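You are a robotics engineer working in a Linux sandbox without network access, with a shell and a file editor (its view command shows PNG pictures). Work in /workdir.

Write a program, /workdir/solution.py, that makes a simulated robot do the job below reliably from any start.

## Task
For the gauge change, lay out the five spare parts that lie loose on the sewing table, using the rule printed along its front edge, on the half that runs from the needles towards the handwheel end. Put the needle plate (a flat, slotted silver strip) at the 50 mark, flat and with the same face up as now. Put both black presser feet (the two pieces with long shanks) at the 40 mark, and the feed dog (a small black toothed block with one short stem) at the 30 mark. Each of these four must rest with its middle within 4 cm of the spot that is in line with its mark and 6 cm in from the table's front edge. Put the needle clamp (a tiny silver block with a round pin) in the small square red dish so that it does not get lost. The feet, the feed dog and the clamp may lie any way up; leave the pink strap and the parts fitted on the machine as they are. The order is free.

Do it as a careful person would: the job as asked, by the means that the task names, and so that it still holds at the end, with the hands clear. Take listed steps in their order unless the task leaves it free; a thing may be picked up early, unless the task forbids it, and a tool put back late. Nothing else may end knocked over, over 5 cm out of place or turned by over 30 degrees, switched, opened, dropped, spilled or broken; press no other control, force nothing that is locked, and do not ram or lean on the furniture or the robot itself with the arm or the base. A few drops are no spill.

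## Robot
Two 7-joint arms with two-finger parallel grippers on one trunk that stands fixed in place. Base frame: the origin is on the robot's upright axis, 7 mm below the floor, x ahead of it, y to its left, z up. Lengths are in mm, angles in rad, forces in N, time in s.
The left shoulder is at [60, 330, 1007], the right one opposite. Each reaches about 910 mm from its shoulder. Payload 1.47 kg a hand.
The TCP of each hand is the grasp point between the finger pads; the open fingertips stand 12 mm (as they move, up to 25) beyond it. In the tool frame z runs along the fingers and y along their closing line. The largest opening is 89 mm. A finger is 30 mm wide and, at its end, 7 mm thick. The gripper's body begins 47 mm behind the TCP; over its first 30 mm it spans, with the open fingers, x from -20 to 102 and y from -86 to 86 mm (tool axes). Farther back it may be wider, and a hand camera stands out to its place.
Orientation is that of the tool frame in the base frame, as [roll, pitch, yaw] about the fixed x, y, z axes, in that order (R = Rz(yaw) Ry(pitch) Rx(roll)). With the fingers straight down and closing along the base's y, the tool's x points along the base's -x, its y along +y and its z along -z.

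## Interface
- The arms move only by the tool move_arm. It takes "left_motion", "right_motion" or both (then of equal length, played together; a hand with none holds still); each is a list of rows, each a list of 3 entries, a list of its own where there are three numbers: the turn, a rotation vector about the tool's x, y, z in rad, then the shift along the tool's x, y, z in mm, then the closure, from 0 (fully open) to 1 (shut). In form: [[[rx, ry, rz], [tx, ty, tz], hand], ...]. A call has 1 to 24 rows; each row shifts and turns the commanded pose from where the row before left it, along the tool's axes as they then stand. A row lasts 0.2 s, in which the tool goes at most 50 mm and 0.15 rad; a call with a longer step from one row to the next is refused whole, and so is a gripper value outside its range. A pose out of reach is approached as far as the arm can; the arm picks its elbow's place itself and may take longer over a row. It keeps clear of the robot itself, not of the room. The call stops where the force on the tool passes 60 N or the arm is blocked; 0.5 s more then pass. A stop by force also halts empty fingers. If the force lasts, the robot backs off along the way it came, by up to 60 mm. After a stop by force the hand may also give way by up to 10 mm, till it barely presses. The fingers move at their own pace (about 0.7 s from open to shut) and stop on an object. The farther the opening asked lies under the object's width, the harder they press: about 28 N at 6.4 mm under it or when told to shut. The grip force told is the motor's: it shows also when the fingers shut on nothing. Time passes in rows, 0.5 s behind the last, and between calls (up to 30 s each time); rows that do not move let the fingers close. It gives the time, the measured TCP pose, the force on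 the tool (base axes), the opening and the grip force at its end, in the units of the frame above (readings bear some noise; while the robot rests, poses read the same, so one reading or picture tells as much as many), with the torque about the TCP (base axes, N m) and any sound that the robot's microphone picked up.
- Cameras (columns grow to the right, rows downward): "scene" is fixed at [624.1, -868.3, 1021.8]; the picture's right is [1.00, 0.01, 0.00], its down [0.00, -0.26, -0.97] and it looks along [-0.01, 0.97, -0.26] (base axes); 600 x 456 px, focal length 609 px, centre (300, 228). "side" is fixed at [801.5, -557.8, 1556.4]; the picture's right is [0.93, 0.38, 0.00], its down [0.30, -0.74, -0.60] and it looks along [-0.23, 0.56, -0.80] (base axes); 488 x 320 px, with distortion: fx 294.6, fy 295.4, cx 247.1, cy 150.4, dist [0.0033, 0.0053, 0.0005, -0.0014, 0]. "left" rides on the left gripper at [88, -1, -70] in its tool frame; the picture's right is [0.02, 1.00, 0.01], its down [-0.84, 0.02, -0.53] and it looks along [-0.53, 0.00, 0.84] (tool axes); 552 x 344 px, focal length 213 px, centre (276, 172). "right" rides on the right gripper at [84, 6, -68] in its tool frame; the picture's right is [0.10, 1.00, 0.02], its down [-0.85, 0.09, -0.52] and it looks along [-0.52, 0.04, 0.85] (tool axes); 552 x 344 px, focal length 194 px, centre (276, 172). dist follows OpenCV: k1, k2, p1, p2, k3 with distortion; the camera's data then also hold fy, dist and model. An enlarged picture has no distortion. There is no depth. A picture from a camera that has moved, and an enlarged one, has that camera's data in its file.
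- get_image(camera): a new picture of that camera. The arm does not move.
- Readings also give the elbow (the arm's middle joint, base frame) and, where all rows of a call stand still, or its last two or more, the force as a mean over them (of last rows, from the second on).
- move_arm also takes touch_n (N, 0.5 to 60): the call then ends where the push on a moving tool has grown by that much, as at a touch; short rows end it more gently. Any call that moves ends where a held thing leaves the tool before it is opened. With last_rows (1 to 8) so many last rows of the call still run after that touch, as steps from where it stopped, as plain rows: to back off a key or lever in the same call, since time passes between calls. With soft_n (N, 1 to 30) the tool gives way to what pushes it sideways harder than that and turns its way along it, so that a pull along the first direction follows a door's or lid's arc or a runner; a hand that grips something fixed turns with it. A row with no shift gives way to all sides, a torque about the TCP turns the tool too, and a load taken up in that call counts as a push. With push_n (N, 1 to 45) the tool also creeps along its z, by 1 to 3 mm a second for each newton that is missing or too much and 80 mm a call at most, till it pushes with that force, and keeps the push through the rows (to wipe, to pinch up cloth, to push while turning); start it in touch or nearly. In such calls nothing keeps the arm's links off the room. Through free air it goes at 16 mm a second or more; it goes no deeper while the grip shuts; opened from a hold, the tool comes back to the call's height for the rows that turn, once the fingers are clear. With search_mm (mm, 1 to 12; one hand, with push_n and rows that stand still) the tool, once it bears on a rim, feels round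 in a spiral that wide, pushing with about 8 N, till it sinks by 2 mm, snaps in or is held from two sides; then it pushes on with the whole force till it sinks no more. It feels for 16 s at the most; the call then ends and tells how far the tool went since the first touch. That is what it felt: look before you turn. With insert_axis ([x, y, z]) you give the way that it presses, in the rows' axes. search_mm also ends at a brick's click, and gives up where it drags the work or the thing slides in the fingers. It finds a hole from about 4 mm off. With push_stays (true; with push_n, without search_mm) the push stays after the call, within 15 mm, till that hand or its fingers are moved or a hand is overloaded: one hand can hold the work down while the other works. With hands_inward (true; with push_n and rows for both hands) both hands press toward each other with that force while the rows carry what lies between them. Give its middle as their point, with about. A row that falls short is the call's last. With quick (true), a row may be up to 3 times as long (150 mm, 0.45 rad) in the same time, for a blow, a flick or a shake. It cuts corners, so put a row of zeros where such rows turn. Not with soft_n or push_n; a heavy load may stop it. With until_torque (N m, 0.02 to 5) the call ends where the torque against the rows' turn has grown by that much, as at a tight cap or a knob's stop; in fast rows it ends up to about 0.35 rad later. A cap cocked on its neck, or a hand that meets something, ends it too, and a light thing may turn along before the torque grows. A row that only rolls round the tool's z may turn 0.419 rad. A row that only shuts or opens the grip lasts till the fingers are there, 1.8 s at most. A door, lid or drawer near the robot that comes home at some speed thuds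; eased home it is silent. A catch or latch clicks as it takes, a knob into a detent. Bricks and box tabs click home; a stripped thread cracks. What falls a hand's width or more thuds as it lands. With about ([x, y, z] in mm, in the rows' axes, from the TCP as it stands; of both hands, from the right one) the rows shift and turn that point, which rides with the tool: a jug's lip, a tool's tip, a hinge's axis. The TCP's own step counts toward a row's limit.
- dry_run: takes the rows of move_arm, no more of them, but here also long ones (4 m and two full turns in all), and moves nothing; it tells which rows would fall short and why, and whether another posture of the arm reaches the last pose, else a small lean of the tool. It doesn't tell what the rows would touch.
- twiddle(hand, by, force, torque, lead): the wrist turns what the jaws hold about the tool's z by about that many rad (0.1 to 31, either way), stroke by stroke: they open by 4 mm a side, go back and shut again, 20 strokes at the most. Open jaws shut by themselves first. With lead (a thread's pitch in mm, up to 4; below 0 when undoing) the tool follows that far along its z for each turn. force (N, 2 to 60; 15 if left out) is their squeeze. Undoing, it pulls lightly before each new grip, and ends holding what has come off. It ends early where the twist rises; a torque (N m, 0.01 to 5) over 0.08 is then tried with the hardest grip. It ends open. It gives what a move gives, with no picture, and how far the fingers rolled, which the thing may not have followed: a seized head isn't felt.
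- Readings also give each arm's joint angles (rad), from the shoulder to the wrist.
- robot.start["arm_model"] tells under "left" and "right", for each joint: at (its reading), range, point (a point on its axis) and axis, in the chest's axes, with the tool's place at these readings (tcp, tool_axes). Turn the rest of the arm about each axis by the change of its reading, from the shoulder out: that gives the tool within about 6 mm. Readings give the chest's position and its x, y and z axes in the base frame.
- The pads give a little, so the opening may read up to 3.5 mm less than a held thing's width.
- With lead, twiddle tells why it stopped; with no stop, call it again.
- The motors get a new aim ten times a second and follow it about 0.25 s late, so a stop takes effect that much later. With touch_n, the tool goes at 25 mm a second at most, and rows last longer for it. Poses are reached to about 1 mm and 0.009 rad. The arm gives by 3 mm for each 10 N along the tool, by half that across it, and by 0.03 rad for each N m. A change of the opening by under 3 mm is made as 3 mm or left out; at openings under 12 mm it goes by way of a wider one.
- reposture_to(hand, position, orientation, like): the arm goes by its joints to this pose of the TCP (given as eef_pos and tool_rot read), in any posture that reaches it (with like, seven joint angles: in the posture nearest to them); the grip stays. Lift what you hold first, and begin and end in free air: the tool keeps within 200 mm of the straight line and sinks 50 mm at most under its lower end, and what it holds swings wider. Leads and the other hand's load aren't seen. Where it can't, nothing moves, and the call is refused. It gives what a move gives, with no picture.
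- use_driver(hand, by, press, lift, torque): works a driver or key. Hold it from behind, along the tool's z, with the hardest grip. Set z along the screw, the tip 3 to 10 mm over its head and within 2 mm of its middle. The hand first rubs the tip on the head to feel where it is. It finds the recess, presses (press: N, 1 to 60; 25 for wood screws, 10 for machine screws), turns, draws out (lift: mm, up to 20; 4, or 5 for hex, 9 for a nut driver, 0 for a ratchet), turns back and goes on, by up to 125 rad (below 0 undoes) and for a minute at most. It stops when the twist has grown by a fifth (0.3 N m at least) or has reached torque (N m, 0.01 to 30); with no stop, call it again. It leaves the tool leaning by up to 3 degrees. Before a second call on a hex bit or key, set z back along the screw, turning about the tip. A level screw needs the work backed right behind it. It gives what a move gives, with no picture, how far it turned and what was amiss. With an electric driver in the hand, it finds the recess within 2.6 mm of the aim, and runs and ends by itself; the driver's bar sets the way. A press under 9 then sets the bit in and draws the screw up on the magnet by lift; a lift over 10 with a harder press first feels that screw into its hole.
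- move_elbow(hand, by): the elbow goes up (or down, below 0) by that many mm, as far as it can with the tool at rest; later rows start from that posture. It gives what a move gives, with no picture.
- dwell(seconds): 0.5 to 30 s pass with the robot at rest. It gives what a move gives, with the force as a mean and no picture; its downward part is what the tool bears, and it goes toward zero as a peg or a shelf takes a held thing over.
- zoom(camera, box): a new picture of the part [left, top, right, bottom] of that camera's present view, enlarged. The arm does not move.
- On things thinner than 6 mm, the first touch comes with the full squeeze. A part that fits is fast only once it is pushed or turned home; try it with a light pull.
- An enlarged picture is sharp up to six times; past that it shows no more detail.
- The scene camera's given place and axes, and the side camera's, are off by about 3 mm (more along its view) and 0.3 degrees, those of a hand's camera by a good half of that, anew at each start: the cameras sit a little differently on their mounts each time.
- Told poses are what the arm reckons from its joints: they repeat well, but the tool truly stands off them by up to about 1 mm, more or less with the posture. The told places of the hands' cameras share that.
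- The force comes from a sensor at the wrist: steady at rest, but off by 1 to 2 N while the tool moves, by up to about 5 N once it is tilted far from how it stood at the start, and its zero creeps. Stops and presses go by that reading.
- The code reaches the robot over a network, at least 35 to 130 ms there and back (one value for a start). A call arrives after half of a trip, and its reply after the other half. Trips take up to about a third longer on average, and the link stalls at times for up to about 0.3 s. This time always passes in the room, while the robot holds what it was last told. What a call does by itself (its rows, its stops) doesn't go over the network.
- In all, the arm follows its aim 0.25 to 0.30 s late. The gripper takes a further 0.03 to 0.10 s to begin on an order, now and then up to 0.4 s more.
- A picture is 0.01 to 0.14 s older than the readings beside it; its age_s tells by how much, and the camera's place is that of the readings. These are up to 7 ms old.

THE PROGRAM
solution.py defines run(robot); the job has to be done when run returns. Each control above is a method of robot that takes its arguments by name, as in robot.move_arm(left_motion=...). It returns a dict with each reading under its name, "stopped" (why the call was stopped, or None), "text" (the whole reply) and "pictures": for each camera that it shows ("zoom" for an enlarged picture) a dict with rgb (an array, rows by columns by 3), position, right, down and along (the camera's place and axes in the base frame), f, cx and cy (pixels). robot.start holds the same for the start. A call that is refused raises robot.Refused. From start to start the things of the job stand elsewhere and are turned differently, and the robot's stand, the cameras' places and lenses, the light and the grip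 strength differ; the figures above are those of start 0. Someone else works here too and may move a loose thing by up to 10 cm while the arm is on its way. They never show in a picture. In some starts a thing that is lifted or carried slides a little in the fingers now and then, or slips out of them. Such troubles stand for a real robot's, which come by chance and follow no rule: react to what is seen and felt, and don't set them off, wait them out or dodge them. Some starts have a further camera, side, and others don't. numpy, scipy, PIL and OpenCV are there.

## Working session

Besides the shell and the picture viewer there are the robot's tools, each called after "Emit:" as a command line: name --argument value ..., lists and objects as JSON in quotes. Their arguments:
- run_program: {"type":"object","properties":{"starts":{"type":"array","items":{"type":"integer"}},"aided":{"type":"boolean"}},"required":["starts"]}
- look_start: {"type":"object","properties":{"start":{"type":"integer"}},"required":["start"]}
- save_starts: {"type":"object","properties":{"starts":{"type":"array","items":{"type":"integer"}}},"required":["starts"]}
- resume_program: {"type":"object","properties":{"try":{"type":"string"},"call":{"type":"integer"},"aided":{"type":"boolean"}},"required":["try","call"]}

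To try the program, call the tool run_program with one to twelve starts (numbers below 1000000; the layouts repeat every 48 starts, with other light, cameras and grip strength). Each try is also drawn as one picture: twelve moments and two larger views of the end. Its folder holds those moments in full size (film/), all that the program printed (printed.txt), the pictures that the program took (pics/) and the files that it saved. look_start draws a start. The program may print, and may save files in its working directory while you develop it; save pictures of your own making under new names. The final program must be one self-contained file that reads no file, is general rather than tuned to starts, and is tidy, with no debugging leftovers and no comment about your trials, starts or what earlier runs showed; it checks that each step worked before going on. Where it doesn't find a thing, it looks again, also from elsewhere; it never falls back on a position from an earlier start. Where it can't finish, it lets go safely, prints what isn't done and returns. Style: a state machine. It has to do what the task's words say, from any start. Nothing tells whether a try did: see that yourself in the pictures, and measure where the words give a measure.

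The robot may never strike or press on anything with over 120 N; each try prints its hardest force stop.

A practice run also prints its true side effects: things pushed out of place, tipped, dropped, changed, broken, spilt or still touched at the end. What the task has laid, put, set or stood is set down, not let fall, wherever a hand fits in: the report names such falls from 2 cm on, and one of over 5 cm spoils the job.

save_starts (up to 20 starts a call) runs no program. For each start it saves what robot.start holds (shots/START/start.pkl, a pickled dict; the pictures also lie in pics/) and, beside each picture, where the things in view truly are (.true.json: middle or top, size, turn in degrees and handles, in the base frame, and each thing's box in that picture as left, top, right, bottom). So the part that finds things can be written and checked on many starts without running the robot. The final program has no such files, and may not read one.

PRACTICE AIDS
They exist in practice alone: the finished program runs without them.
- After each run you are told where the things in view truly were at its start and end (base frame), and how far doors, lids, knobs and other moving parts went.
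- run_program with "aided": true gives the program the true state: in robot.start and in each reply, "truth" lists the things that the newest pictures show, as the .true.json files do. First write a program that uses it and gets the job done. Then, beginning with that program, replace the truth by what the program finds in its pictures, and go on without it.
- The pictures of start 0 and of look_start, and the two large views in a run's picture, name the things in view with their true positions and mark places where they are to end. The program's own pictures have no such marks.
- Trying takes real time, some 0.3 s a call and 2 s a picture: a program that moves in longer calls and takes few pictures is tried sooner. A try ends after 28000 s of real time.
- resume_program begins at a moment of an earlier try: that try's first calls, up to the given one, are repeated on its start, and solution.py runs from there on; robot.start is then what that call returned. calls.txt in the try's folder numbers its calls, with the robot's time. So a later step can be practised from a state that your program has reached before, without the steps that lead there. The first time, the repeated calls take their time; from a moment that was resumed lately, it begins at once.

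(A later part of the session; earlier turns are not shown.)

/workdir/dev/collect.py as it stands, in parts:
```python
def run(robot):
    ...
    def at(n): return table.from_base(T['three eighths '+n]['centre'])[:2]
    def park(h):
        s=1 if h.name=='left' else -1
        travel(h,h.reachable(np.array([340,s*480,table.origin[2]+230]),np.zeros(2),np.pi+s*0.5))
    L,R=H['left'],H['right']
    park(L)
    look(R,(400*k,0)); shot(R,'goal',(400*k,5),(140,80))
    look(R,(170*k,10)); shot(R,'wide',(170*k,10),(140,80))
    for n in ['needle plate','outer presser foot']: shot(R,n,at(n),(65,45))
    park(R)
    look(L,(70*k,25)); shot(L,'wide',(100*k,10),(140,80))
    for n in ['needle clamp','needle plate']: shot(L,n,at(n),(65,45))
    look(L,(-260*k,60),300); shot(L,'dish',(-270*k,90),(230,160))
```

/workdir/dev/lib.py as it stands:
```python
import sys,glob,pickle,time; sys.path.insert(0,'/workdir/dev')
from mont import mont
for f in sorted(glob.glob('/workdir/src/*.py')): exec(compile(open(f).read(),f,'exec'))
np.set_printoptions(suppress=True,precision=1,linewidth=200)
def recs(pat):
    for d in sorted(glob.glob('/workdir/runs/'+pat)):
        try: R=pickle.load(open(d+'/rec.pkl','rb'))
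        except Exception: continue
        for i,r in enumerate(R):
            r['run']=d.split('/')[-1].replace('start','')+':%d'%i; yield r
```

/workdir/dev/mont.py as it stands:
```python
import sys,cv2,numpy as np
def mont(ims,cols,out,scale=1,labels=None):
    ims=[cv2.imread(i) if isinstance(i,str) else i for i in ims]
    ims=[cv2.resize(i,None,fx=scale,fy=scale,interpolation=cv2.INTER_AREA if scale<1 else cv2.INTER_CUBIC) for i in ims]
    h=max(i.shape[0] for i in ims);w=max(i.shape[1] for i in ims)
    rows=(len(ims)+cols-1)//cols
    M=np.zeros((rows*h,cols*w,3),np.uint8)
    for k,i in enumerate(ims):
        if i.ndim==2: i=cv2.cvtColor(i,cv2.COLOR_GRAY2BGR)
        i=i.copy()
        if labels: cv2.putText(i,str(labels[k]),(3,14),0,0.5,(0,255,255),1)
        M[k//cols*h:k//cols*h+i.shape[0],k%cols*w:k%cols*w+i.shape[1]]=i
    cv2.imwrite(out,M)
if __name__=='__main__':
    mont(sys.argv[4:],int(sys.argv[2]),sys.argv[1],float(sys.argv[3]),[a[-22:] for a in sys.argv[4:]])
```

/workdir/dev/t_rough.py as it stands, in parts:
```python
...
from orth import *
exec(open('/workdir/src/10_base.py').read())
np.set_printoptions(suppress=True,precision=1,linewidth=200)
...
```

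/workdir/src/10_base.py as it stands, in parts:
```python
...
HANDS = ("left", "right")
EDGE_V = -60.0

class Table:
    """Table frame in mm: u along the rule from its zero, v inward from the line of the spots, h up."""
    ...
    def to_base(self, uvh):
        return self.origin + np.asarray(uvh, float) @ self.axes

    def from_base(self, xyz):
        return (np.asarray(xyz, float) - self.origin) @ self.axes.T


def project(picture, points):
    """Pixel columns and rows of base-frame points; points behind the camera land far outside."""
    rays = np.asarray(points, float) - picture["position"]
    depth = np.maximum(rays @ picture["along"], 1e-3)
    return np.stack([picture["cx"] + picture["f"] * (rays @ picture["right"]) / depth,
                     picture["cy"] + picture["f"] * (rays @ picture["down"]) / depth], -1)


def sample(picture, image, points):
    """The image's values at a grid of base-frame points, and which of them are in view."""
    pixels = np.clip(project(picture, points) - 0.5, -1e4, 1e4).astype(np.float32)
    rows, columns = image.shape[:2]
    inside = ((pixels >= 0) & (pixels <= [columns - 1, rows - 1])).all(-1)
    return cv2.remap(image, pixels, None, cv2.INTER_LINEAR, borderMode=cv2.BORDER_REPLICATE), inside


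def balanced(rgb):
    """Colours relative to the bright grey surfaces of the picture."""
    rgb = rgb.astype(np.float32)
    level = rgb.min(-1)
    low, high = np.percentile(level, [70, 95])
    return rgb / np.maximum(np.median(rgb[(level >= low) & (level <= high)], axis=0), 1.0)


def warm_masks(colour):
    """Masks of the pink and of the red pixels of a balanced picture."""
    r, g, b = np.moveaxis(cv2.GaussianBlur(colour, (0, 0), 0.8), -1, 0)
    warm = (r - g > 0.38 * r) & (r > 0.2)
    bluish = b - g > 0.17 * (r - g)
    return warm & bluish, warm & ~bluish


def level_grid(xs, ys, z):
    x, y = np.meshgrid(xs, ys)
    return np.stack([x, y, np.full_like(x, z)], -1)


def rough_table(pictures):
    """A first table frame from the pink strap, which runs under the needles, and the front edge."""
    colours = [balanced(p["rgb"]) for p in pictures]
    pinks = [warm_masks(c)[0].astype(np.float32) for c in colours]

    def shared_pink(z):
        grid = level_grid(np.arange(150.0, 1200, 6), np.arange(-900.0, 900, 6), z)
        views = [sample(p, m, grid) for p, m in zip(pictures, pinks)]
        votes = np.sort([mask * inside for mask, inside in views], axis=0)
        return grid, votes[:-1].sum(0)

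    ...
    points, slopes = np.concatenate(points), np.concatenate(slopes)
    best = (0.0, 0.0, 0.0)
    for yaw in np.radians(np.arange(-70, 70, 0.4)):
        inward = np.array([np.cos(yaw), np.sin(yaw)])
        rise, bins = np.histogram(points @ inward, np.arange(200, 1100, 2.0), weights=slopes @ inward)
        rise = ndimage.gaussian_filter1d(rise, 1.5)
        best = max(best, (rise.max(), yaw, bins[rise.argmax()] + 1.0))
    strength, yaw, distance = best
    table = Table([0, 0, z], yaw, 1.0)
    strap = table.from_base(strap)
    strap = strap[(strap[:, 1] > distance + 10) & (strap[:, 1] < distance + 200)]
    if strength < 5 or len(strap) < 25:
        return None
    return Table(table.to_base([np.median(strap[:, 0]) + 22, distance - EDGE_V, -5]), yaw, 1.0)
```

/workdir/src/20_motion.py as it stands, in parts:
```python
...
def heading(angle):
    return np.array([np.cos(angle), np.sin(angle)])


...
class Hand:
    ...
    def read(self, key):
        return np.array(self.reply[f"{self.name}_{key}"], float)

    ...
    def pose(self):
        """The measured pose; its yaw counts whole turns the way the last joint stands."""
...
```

View /tmp/m.png

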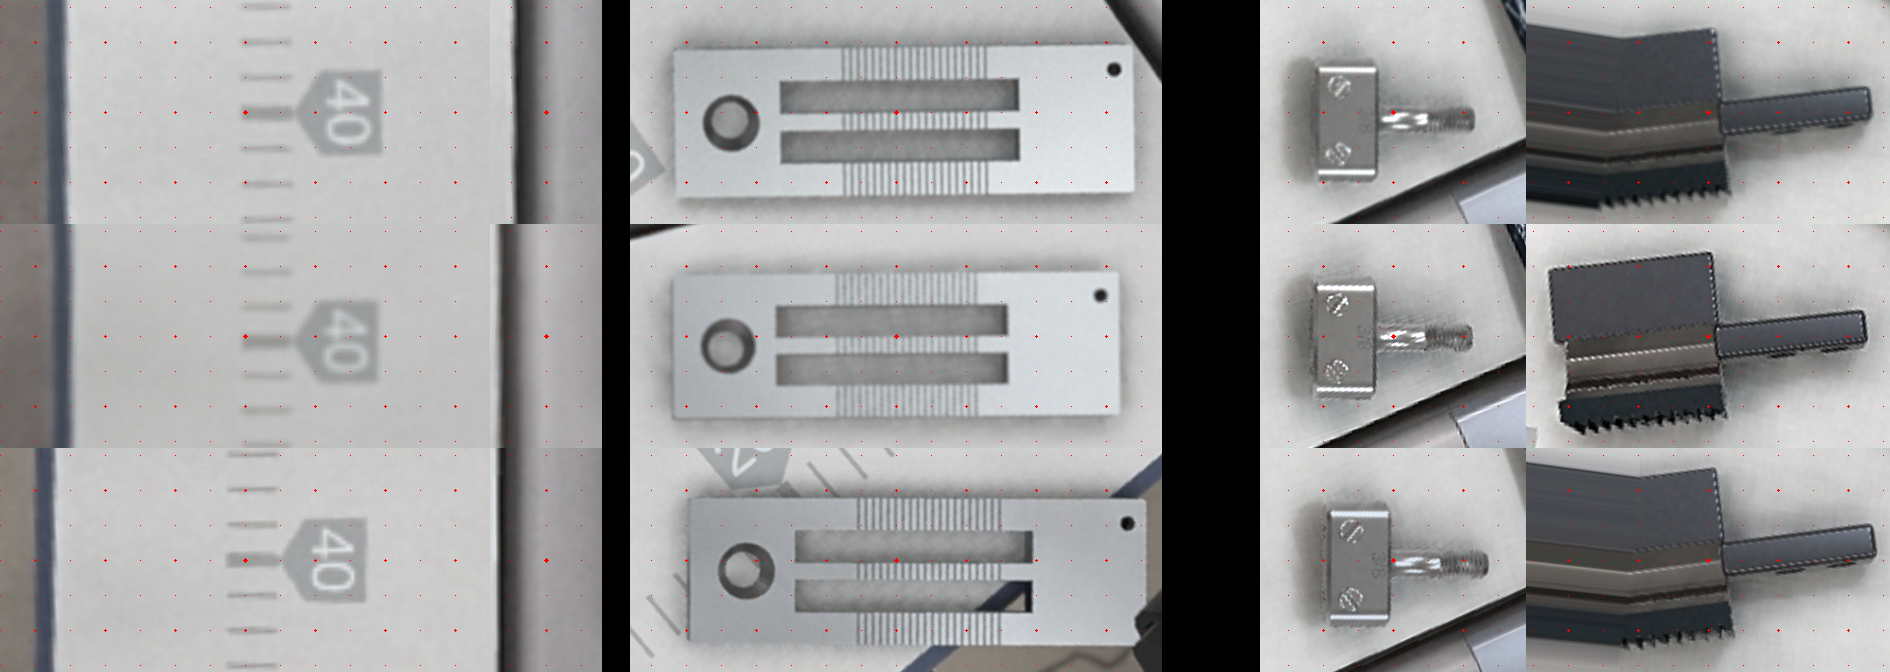

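View /tmp/m2.png

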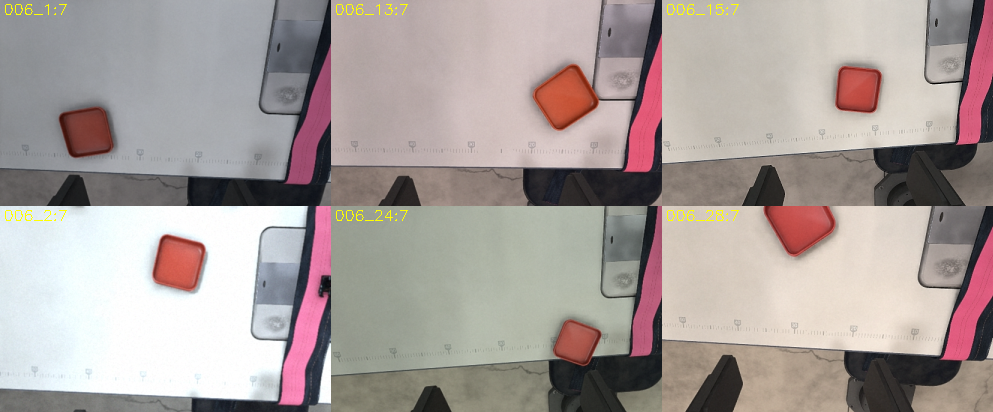

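```bash
cd /workdir; sed -i 's/^EDGE_V = -60.0/EDGE_V = -58.0/' src/10_base.py; cat > src/30_vision.py <<'E'
from scipy import optimize

PIXEL = 0.5
VIEW_HEIGHT = 4.0
TAG_V = -21.0
BED = np.array([[-112.0, 55.0], [410.0, 235.0]])
BED_HEIGHT, STRAP_HEIGHT, DISH_FLOOR, DISH_RIM = 4.0, 5.0, 4.0, 13.0
PLATE, OUTER, INNER, DOG, CLAMP, DISH = ("needle plate", "outer presser foot", "inner presser foot",
                                         "feed dog", "needle clamp", "red dish")
HEIGHTS = {PLATE: 3.0, OUTER: 30.0, INNER: 23.0, DOG: 12.0, CLAMP: 7.0, DISH: DISH_RIM}
Thing = namedtuple("Thing", "middle angle points score")


def turned(points, angle):
    c, s = np.cos(angle), np.sin(angle)
    return np.asarray(points, float) @ np.array([[c, s], [-s, c]])


def rectangle(x0, x1, y0, y1):
    return np.array([[x0, y0], [x1, y0], [x1, y1], [x0, y1]], float)


PLATE_SHAPE = [rectangle(-32.5, 32.5, -10.5, 10.5), rectangle(-17, 17, 1.2, 5.7), rectangle(-17, 17, -5.7, -1.2)]
CLAMP_SHAPE = [rectangle(-11.3, -2.6, -8.4, 8.4), rectangle(-2.6, 11.3, -1.9, 1.9)]


def along_sides(polygons):
    """Points about a millimetre apart on the polygons' sides, with the sides' directions."""
    points, angles = [], []
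    for polygon in polygons:
        for start, end in zip(polygon, np.roll(polygon, -1, axis=0)):
            count = int(np.linalg.norm(end - start)) + 1
            points += [start + (end - start) * (i + 0.5) / count for i in range(count)]
            angles += [np.arctan2(*(end - start)[::-1])] * count
    return np.array(points), np.array(angles)


def disc(diameter):
    size = int(diameter / PIXEL) | 1
    return cv2.getStructuringElement(cv2.MORPH_ELLIPSE, (size, size))


def morph(mask, operation, diameter):
    return cv2.morphologyEx(mask.astype(np.uint8), operation, disc(diameter)) > 0


def blobs(mask, least_area):
    count, labels, stats, _ = cv2.connectedComponentsWithStats(mask.astype(np.uint8))
    return [labels == i for i in range(1, count) if stats[i, cv2.CC_STAT_AREA] * PIXEL ** 2 >= least_area]


class TopView:
    """A picture redrawn as a map of the table: columns along u, rows along v."""

    def __init__(self, table, picture, centre, half):
        self.table, self.picture, self.scale = table, picture, table.scale
        self.eye = table.from_base(picture["position"])
        self.corner = np.subtract(centre, half)
        grid = level_grid(*(low + np.arange(0, 2 * h, PIXEL) for low, h in zip(self.corner, half)), VIEW_HEIGHT)
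        self.uv = grid[..., :2]
        fineness = PIXEL * picture["f"] / np.linalg.norm(self.eye - [*centre, 0])
        rgb = cv2.GaussianBlur(picture["rgb"].astype(np.float32), (0, 0), 0.4 * fineness)
        colour, inside = sample(picture, rgb, table.to_base(grid))
        self.seen = inside & (sample(picture, picture["hidden"], table.to_base(grid))[0] == 0)
        self.colour = colour / white_of(colour[self.seen] if self.seen.any() else colour)
        self.grey = self.colour.mean(-1)
        u, v = np.moveaxis(self.uv / self.scale, -1, 0)
        machine = (v > 105) & (u > -60) | (v > 74) & (u > 255) & (u < 470)
        self.top = (v > EDGE_V + 4) & ~machine
        self.pink, self.red = warm_masks(self.colour)

    def at_height(self, uv, height):
        """Where points of the map really are if they lie at that height."""
        return self.eye[:2] + (uv - self.eye[:2]) * (self.eye[2] - height) / (self.eye[2] - VIEW_HEIGHT)

    def lookup(self, image, uv):
        return ndimage.map_coordinates(image, ((uv - self.corner) / PIXEL).T[::-1], order=1, output=float)

    def shows(self, uv):
        return bool((self.lookup(self.seen, uv) > 0.5).all())

    def whole(self, blob):
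        grown = morph(blob, cv2.MORPH_DILATE, 3)
        return self.seen[grown].all() and grown[1:-1, 1:-1].sum() == grown.sum()

    def covered(self, things, margin):
        mask = np.zeros(self.seen.shape, np.uint8)
        for thing in things:
            cv2.fillConvexPoly(mask, cv2.convexHull(((thing.points - self.corner) / PIXEL).astype(np.int32)), 1)
        return morph(mask, cv2.MORPH_DILATE, 2 * margin)


def find_tags(view):
    """The number tags of the rule in view, as {distance from the needles in rule units: place}."""
    fine = 8
    canvas = np.ones((49 * fine, 65 * fine), np.float32)
    shapes = [[(0, -23), (6, -19), (6, -11.3), (-6, -11.3), (-6, -19)], rectangle(-1, 1, -30.5, -23.5)]
    shapes += [rectangle(u - 0.3, u + 0.3, -30.5, -23.5) for u in (-10, -5, 5, 10)]
    for shape, shade in [(shape, 0.0) for shape in shapes] + [(rectangle(-4, 4, -18.5, -13), 0.4)]:
        pixels = np.subtract(shape, (0, TAG_V)) * view.scale * fine / PIXEL + np.array(canvas.shape[::-1]) / 2
        cv2.fillConvexPoly(canvas, pixels.astype(np.int32), shade)
    template = cv2.resize(canvas, None, fx=1 / fine, fy=1 / fine, interpolation=cv2.INTER_AREA)
    template = cv2.GaussianBlur(template, (0, 0), 1.2)
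    likeness = cv2.matchTemplate(cv2.GaussianBlur(view.grey, (0, 0), 0.8), template, cv2.TM_CCOEFF_NORMED)
    likeness = np.pad(likeness, [(24, 24), (32, 32)]) * morph(view.seen, cv2.MORPH_ERODE, 24)
    tags = {}
    for mark in range(100, 700, 100):
        near = likeness * (np.abs(view.uv - np.multiply((mark, TAG_V), view.scale)) < (35, 20)).all(-1)
        if near.max() > 0.7:
            weight = np.maximum(near - 0.9 * near.max(), 0)
            tags[mark] = np.tensordot(weight, view.uv, 2) / weight.sum()
    return tags


def find_strap(view):
    """Mask of the strap: its pink band with the dark cloth on both sides."""
    pink = morph(view.pink & (np.abs(view.uv[..., 0] + 20) < 70), cv2.MORPH_OPEN, 4)
    beside = cv2.dilate(pink.astype(np.uint8), np.ones((9, int(64 * view.scale / PIXEL)), np.uint8)) > 0
    cloth = morph(morph(pink | beside & (view.grey < 0.4), cv2.MORPH_CLOSE, 3), cv2.MORPH_OPEN, 6)
    return ndimage.binary_propagation(pink, mask=cloth)


def find_black_parts(view, strap):
    """The feet and the feed dog, told apart by their length."""
    bare = cv2.morphologyEx(cv2.blur(view.grey, (9, 1)), cv2.MORPH_CLOSE, np.ones((1, int(90 / PIXEL) | 1), np.uint8))
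    black = (view.grey < 0.5 * np.minimum(bare, 1.05)) & view.top & view.seen
    black &= ~morph(strap | morph(view.red, cv2.MORPH_OPEN, 3), cv2.MORPH_DILATE, 4)
    found = {}
    for blob in blobs(morph(black, cv2.MORPH_CLOSE, 4), 150):
        body = morph(blob, cv2.MORPH_OPEN, 3)
        if not view.whole(blob) or (view.grey[body] < 0.33).sum() * PIXEL ** 2 < 50:
            continue
        solid = view.at_height(view.uv[body], 10)
        axis = np.linalg.eigh(np.cov(solid.T))[1][:, 1]
        reach = (solid - solid.mean(0)) @ axis
        if (reach ** 3).sum() < 0:
            axis, reach = -axis, -reach
        length = np.ptp(reach) / view.scale
        name = INNER if length < 41 else DOG if length < 50 else OUTER
        area = (body & black).sum() * (PIXEL / view.scale) ** 2
        middle = solid.mean(0) + axis * (reach.max() + reach.min()) / 2
        log('black',name,middle,length,area,(view.grey[body] < 0.33).sum() * PIXEL ** 2)
        if length < 110 and (name not in found or area > found[name].score):
            found[name] = Thing(middle, np.arctan2(axis[1], axis[0]), view.at_height(view.uv[blob][::3], 10), area)
    return found


def match_outline(view, shape, height, angles, contrast, allowed):
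    """The best fit of a flat shape to the edges in view, whichever side of them is the brighter."""
    dy, dx = np.gradient(np.log(cv2.GaussianBlur(view.grey, (0, 0), 0.7) + 0.15))
    slope = (dx + 1j * dy) * morph(view.seen, cv2.MORPH_ERODE, 2)
    edges = slope ** 2 / (np.abs(slope) ** 2 + contrast ** 2)
    edges = [cv2.GaussianBlur(part.astype(np.float32), (0, 0), 0.6) for part in (edges.real, edges.imag)]
    size = view.scale * (view.eye[2] - VIEW_HEIGHT) / (view.eye[2] - height)
    points, sides = along_sides([polygon * size for polygon in shape])
    radius = int(np.linalg.norm(points, axis=1).max() / PIXEL) + 2

    def weights(angle):
        return -heading(2 * (sides + angle)) / len(sides)

    def misfit(pose):
        uv = pose[:2] + turned(points, pose[2])
        return -sum(view.lookup(edge, uv) @ weight for edge, weight in zip(edges, weights(pose[2])))

    guesses = []
    for angle in angles:
        columns, rows = (np.rint(turned(points, angle) / PIXEL).astype(int) + radius).T
        score = 0
        for edge, weight in zip(edges, weights(angle)):
            kernel = np.zeros((2 * radius + 1,) * 2, np.float32)
            np.add.at(kernel, (rows, columns), weight)
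            score = score + cv2.filter2D(edge, -1, kernel, borderType=cv2.BORDER_CONSTANT) * allowed
        guesses.append((score.max(), *view.uv.reshape(-1, 2)[score.argmax()], angle))
    spread = np.vstack([np.zeros(3), np.diag([0.5, 0.5, 0.03])])
    fits = [optimize.minimize(misfit, guess[1:], method="Nelder-Mead",
                              options=dict(initial_simplex=guess[1:] + spread, xatol=0.005, fatol=0.001))
            for guess in sorted(guesses)[-4:]]
    best = min(fits, key=lambda fit: fit.fun)
    return Thing(view.at_height(best.x[:2], height), best.x[2],
                 view.at_height(best.x[:2] + turned(points, best.x[2]), height), -best.fun)


def find_plate(view):
    return match_outline(view, PLATE_SHAPE, 3, np.radians(np.arange(0, 180, 3)), 0.02, view.top)


def find_clamp(view, others):
    return match_outline(view, CLAMP_SHAPE, 4.5, np.radians(np.arange(0, 360, 6)), 0.05, view.top & ~view.covered(others, 4))


def find_dish(view, known=None):
    """The red dish, from a fit of an open square box to the outline of the red area."""
    red = morph(view.red & view.seen, cv2.MORPH_OPEN, 3)
    directions = heading(np.arange(24) * np.pi / 12)
    square = rectangle(-1, 1, -1, 1)
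    for blob in sorted(blobs(morph(red, cv2.MORPH_CLOSE, 6), 1500), key=np.sum, reverse=True):
        uv = view.uv[blob]
        extent = (uv @ directions).max(0)
        free = view.lookup(view.seen, uv[(uv @ directions).argmax(0)] + 4 * directions.T) > 0.5

        def misfit(x):
            outline = []
            for height, half in ((0, x[3] - 3), (DISH_RIM * view.scale, x[3])):
                spread = (view.eye[2] - VIEW_HEIGHT) / (view.eye[2] - height)
                corners = view.eye[:2] + (x[:2] + turned(square * (half - 8), x[2]) - view.eye[:2]) * spread
                outline.append((corners @ directions).max(0) + 8 * spread)
            excess = np.max(outline, axis=0) - extent
            size = 3 * (x[3] - known.score) if known else 0.2 * (x[3] - 38)
            return np.append(np.where(free, excess, np.minimum(excess, 0)), size)

        fit = min((optimize.least_squares(misfit, [*uv.mean(0), angle, 38], loss="soft_l1") for angle in (0, 0.5, 1)),
                  key=lambda result: result.cost)
        log('dish',fit.x,fit.cost,free.sum())
        if 28 < fit.x[3] < 52 and fit.cost < 50:
            points = along_sides([fit.x[:2] + turned(square * fit.x[3], fit.x[2])])[0]
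            return Thing(fit.x[:2], fit.x[2], points, fit.x[3])
    return None
E
python3 - <<'E'
s=open('/workdir/src/10_base.py').read()
i=s.index("def balanced");j=s.index("def warm_masks")
s=s[:i]+'''def white_of(rgb):
    """The colour of the bright grey surfaces among the pixels."""
    level = rgb.min(-1)
    low, high = np.percentile(level, [70, 95], method="nearest")
    return np.maximum(np.median(rgb[(level >= low) & (level <= high)], axis=0), 1.0).astype(np.float32)


'''+s[j:]
s=s.replace('balanced(p["rgb"])','p["rgb"] / white_of(p["rgb"])').replace("yaw, 1.0)\n","yaw, 1.0)\n").replace("-5]), yaw, 1.0)","-5]), yaw, (z - 5) / 760)")
open('/workdir/src/10_base.py','w').write(s)
E
cat >> dev/lib.py <<'E'
VERB=False
def log(*a):
    if VERB: print('     ',*[('%.2f'%x if isinstance(x,(float,np.floating)) else x) for x in a])
E
python3 - <<'E'
exec(open('/workdir/dev/lib.py').read())
for r in recs('006*'):
    t=Table(*r['table']);p=r['pic'];p['hidden']=np.zeros(p['rgb'].shape[:2],np.uint8)
    t0=time.time()
    v=TopView(t,p,r['uv'],r['half'])
    def tr(n):
        d=r['truth'].get('three eighths '+n) or r['truth'][n]; return t.from_base(d.get('centre',d.get('top')))[:2]
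    if r['tag']=='dish':
        VERB=True;d=find_dish(v);VERB=False; print(r['run'],d.middle-tr('screw dish'));continue
    if r['tag'] in('needle plate','outer presser foot'): continue
    tags=find_tags(v)
    b=find_black_parts(v,find_strap(v))
    pl=find_plate(v); cl=find_clamp(v,list(b.values())+([pl] if pl.score>0.5 else []))
    print(r['run'],r['tag'][:8],*[f'{m}:{v.at_height(q,0)-np.array([m,TAG_V])*t.scale}' for m,q in tags.items()],*[f'{n[:3]}{x.middle-tr(n)}{x.score:.0f}' for n,x in b.items()],'P%.2f'%pl.score,np.round(np.linalg.norm(pl.middle-tr(PLATE))),'C%.2f'%cl.score,np.round(np.linalg.norm(cl.middle-tr(CLAMP))))
print(time.time()-t0)
E
```

```text
006_1:0 goal 300:[-1.3 -0.4] 400:[0.1 0.2] 500:[1.7 0.7] P0.33 92.0 C0.24 230.0
006_1:1 wide 100:[-0.1 -0.9] 200:[1.5 0.2] fee[ 2.7 -1.2]706 out[  1.  -11.6]1026 P0.80 2.0 C0.42 48.0
006_1:4 wide 100:[0.7 2. ] fee[0.4 1.2]675 out[  0.4 -14.3]1035 P0.68 1.0 C0.38 1.0
006_1:5 needle c P0.30 139.0 C0.39 2.0
      dish [-393.4   17.3    0.2   37. ] 3.82 24
006_1:7 [1.7 1.4]
006_13:0 goal 300:[ 0.8 -0.5] 400:[ 1.1 -0.4] 500:[ 1.5 -0.1] P0.31 185.0 C0.25 230.0
006_13:1 wide 200:[ 0.6 -0.7] fee[ 4.3 -1.1]649 out[  1.  -12.5]1018 P0.61 2.0 C0.40 48.0
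006_13:4 wide 100:[-3.  -1.2] 200:[-3.1 -0.2] fee[-2.3 -0.7]677 out[ -2.9 -16.7]1027 P0.74 3.0 C0.43 3.0
006_13:5 needle c P0.31 161.0 C0.35 26.0
      dish [-164.5   57.3    0.6   37.7] 4.22 24
006_13:7 [-2.9 -1.6]
006_15:0 goal 300:[ 2.1 -0.3] 400:[ 0.7 -0.1] 500:[-0.4  0.1] P0.29 60.0 C0.25 216.0
006_15:1 wide 200:[0.2 0.3] 300:[-0.7  0.4] fee[ 6.6 -1. ]651 out[  1.3 -11.9]1015 P0.66 1.0 C0.43 2.0
006_15:4 wide 200:[-2.6  1.5] fee[0.5 0.4]661 out[ -1.7 -10.9]1020 P0.52 4.0 C0.35 21.0
006_15:5 needle c P0.30 144.0 C0.35 22.0
      dish [-222.3   52.9   -1.7   33.4] 1.18 24
006_15:7 [-1.  -0.8]
006_2:0 goal 300:[ 0.4 -4.1] 400:[-0.4 -4.6] 500:[-1.4 -5.1] P0.34 143.0 C0.24 204.0
006_2:1 wide 300:[-1.5 -4.8] fee[ 5.3 -6.3]655 out[  1.2 -16.4]1108 P0.51 6.0 C0.43 5.0
006_2:4 wide fee[ 2.7 -1.8]640 out[  0.7 -12.2]970 P0.51 1.0 C0.40 2.0
006_2:5 needle c P0.34 224.0 C0.43 2.0
      dish [-234.   167.    -0.2   34.6] 3.35 24
006_2:7 [ 1.4 -1.4]
006_24:0 goal 300:[-3.7  1.4] 400:[-1.4  1.1] 500:[0.5 0.8] P0.31 112.0 C0.23 200.0
006_24:1 wide 200:[-1.6  1.2] 300:[0.4 1.1] fee[ 1.3 -0.1]621 out[-1.3 -9.4]1018 P0.81 1.0 C0.42 5.0
006_24:4 wide 200:[1.  1.8] fee[ 2.2 -0. ]666 out[  1.1 -11.1]987 P0.77 1.0 C0.40 2.0
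006_24:5 needle c P0.31 121.0 C0.38 1.0
      dish [-148.9  -19.3    1.2   34.5] 9.17 24
006_24:7 [1.8 0.5]
006_28:0 goal 300:[-0.8 -1.8] 400:[ 0. -2.] 500:[ 0.7 -2.3] P0.32 150.0 C0.23 339.0
006_28:1 wide 100:[ 0.7 -1.6] fee[ 3.4 -2.3]722 out[  0.4 -14.1]1016 P0.62 3.0 C0.41 51.0
006_28:4 wide 100:[-0.1  2.2] fee[-0.6  1.2]676 out[ -1.  -15.1]1003 P0.60 1.0 C0.42 3.0
006_28:5 needle c P0.29 191.0 C0.41 3.0
      dish [-310.8  153.6    0.6   40.7] 2.36 16
006_28:7 [-1.2 -0.4]
0.11727499961853027
```

```bash
cd /workdir; python3 - <<'E'
exec(open('/workdir/dev/lib.py').read())
ims=[]
for r in recs('006*'):
    if r['tag'] not in('wide','needle clamp'): continue
    t=Table(*r['table']);p=r['pic'];p['hidden']=np.zeros(p['rgb'].shape[:2],np.uint8)
    c=t.from_base(r['truth']['three eighths needle clamp']['centre'])[:2]
    v=TopView(t,p,c,(24,24))
    g=np.clip(v.grey*180,0,255).astype(np.uint8)
    dy,dx=np.gradient(np.log(cv2.GaussianBlur(v.grey,(0,0),0.7)+0.15))
    s=dx+1j*dy
    B=lambda a: ndimage.gaussian_filter(a,1.0)
    e=B(s**2)/(B(abs(s)**2)+0.03**2)
    hsv=np.dstack([(np.angle(e)/2/np.pi%1*180),np.full(e.shape,255),abs(e)*255]).astype(np.uint8)
    ims.append(np.vstack([cv2.cvtColor(g,8)[::-1],cv2.cvtColor(hsv,cv2.COLOR_HSV2BGR)[::-1]]))
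mont(ims,9,'/tmp/m.png',1.9)
E
```

```text
(no output)
```

View /tmp/m.png

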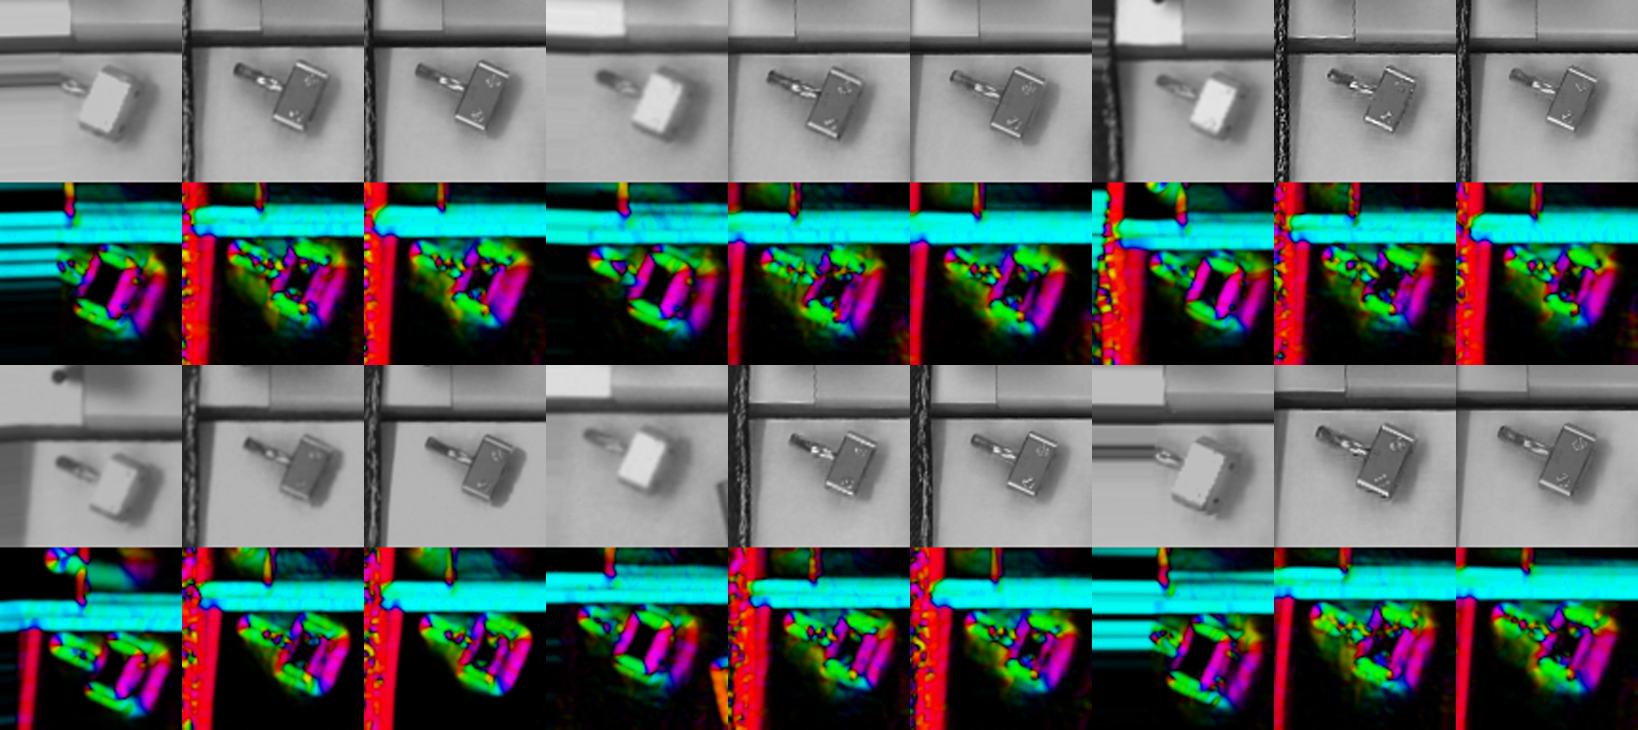

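```bash
cd /workdir; python3 - <<'E'
s=open('/workdir/src/30_vision.py').read()
i=s.index("def match_outline");j=s.index("def find_dish")
s=s[:i]+'''def match_outline(view, shape, height, angles, contrast, allowed):
    """The best fit of a flat shape to the edges in view, whichever side of them is the brighter.

    The lengthwise and the crosswise sides must both find support, so a lone line scores nothing.
    """
    dy, dx = np.gradient(np.log(cv2.GaussianBlur(view.grey, (0, 0), 0.7) + 0.15))
    slope = (dx + 1j * dy) * morph(view.seen, cv2.MORPH_ERODE, 2)
    edges = ndimage.gaussian_filter(slope ** 2, 0.8) / (ndimage.gaussian_filter(abs(slope) ** 2, 0.8) + contrast ** 2)
    edges = [edges.real.astype(np.float32), edges.imag.astype(np.float32)]
    size = view.scale * (view.eye[2] - VIEW_HEIGHT) / (view.eye[2] - height)
    points, lengthwise = along_sides([polygon * size for polygon in shape])
    groups = [(points[lengthwise], -1.0), (points[~lengthwise], 1.0)]
    radius = int(np.linalg.norm(points, axis=1).max() / PIXEL) + 2

    def misfit(pose):
        supports = [sign * heading(2 * pose[2]) @ [view.lookup(edge, pose[:2] + turned(group, pose[2])).mean()
                                                   for edge in edges] for group, sign in groups]
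        return -np.sqrt(np.maximum(supports, 0).prod())

    guesses = []
    for angle in angles:
        aligned = cv2.addWeighted(edges[0], np.cos(2 * angle), edges[1], np.sin(2 * angle), 0)
        score = allowed
        for group, sign in groups:
            columns, rows = (np.rint(turned(group, angle) / PIXEL).astype(int) + radius).T
            kernel = np.zeros((2 * radius + 1,) * 2, np.float32)
            np.add.at(kernel, (rows, columns), sign / len(group))
            score = score * np.maximum(cv2.filter2D(aligned, -1, kernel, borderType=cv2.BORDER_CONSTANT), 0)
        guesses.append((score.max(), *view.uv.reshape(-1, 2)[score.argmax()], angle))
    spread = np.vstack([np.zeros(3), np.diag([0.5, 0.5, 0.03])])
    fits = [optimize.minimize(misfit, guess[1:], method="Nelder-Mead",
                              options=dict(initial_simplex=guess[1:] + spread, xatol=0.005, fatol=0.001))
            for guess in sorted(guesses)[-4:]]
    best = min(fits, key=lambda fit: fit.fun)
    return Thing(view.at_height(best.x[:2], height), best.x[2],
                 view.at_height(best.x[:2] + turned(points, best.x[2]), height), -best.fun)


def find_plate(view):
    return match_outline(view, PLATE_SHAPE, 3, np.radians(np.arange(0, 180, 3)), PC, view.top)


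def find_clamp(view, others):
    return match_outline(view, CLAMP_SHAPE, 4.5, np.radians(np.arange(0, 360, 6)), CC, view.top & ~view.covered(others, 8))


'''+s[j:]
i=s.index("def along_sides");j=s.index("def disc")
s=s[:i]+'''def along_sides(polygons):
    """Points about a millimetre apart on the polygons' sides, and whether their side runs along x."""
    points, lengthwise = [], []
    for polygon in polygons:
        for start, side in zip(polygon, np.roll(polygon, -1, axis=0) - polygon):
            count = int(np.linalg.norm(side)) + 1
            points += [start + side * (i + 0.5) / count for i in range(count)]
            lengthwise += [abs(side[0]) > abs(side[1])] * count
    return np.array(points), np.array(lengthwise)


'''+s[j:]
s=s.replace("CLAMP_SHAPE = [rectangle(-11.3, -2.6, -8.4, 8.4), rectangle(-2.6, 11.3, -1.9, 1.9)]","""CLAMP_SHAPE = [np.array([(-11.3, -8.2), (-2.6, -8.2), (-2.6, -1.9), (11.3, -1.9),
                         (11.3, 1.9), (-2.6, 1.9), (-2.6, 8.2), (-11.3, 8.2)])]
PC,CC=0.015,0.03""")
s=s.replace("if near.max() > 0.7:","log(mark,near.max())\n        if near.max() > 0.7:")
open('/workdir/src/30_vision.py','w').write(s)
E
cat > dev/t_match.py <<'E'
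exec(open('/workdir/dev/lib.py').read())
V=[]
for r in recs('006*'):
    if r['tag']=='dish': continue
    t=Table(*r['table']);p=r['pic'];p['hidden']=np.zeros(p['rgb'].shape[:2],np.uint8)
    v=TopView(t,p,r['uv'],r['half']);b=find_black_parts(v,find_strap(v))
    V.append((r,t,v,b))
np.set_printoptions(precision=2)
for PC,CC in [(0.01,0.02),(0.02,0.035)]:
    S={k:[] for k in ['P+','P-','C+','C-','Ca']}
    for r,t,v,b in V:
        def tr(n): return t.from_base(r['truth']['three eighths '+n]['centre'])[:2]
        for n,key,sh,h,an,c in [(PLATE,'P',PLATE_SHAPE,3,np.arange(0,180,3),PC),(CLAMP,'C',CLAMP_SHAPE,4.5,np.arange(0,360,6),CC)]:
            d=np.linalg.norm(v.uv-tr(n),axis=-1)
            if v.shows(tr(n)+rectangle(-1,1,-1,1)*(25 if key=='P' else 10)):
                x=match_outline(v,sh,h,np.radians(an),c,d<15);S[key+'+'].append(x.score)
                if key=='C': S['Ca'].append(np.degrees(x.angle))
            al=v.top&(d>(45 if key=='P' else 22))
            if key=='C': al&=~v.covered(b.values(),8)&(np.linalg.norm(v.uv-tr(PLATE),axis=-1)>42)
            if al.any():
                x=match_outline(v,sh,h,np.radians(an),c,al);S[key+'-'].append((round(float(x.score),2),*[int(a) for a in x.middle/t.scale]))
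    print(PC,CC)
    for k,a in S.items(): print(k,np.sort(a)[:18] if k[1]!='-' else sorted(a)[-8:])
sc=[]
def log(m,s):
    if s>0.3: sc.append(s)
for r,t,v,b in V: find_tags(v)
print(np.sort(sc))
E
python3 dev/t_match.py
```

```text
0.01 0.02
P+ [0.66 0.66 0.73 0.75 0.75 0.76 0.79 0.79 0.81 0.81 0.82 0.82 0.83 0.83 0.83 0.85 0.85 0.87]
P- [(0.47, 73, 23), (0.47, 76, 21), (0.47, 77, 24), (0.47, 78, 22), (0.48, 76, 23), (0.49, 81, 20), (0.49, 82, 17), (0.5, 83, 21)]
C+ [0.5  0.51 0.54 0.54 0.55 0.55 0.56 0.56 0.58 0.58 0.59 0.59 0.6  0.6  0.6 ]
C- [(0.4, 33, 72), (0.4, 33, 72), (0.4, 36, 67), (0.44, 156, 45), (0.45, 164, 44), (0.49, 140, 49), (0.53, 141, 53), (0.55, 154, 53)]
Ca [153.38 153.57 154.54 155.03 155.5  155.5  155.8  156.13 156.15 156.16 156.17 156.21 156.29 156.52 156.53]
0.02 0.035
P+ [0.54 0.58 0.65 0.66 0.68 0.68 0.7  0.73 0.75 0.76 0.76 0.76 0.77 0.77 0.78 0.79 0.81 0.83]
P- [(0.42, 72, 22), (0.42, 75, 23), (0.43, 73, 21), (0.43, 73, 25), (0.43, 76, 23), (0.44, 74, 17), (0.44, 75, 21), (0.44, 78, 22)]
C+ [0.42 0.45 0.47 0.47 0.48 0.48 0.49 0.49 0.51 0.52 0.52 0.52 0.53 0.53 0.54]
C- [(0.37, 36, 67), (0.37, 37, 65), (0.37, 165, 43), (0.41, 156, 45), (0.41, 164, 44), (0.47, 140, 49), (0.49, 141, 53), (0.51, 154, 53)]
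Ca [153.04 153.57 155.01 155.44 155.51 155.73 155.81 156.06 156.15 156.16 156.26 156.27 156.3  156.51 157.96]
[0.34 0.34 0.35 0.41 0.42 0.46 0.48 0.5  0.5  0.51 0.54 0.58 0.6  0.62 0.63 0.64 0.68 0.69 0.69 0.71 0.71 0.71 0.72 0.73 0.74 0.74 0.74 0.75 0.8  0.8  0.8  0.81 0.82 0.82 0.82 0.83 0.84 0.84 0.84
 0.84 0.84 0.86 0.86 0.87 0.88 0.89 0.89 0.9  0.9  0.91 0.91 0.91 0.92 0.92]
```

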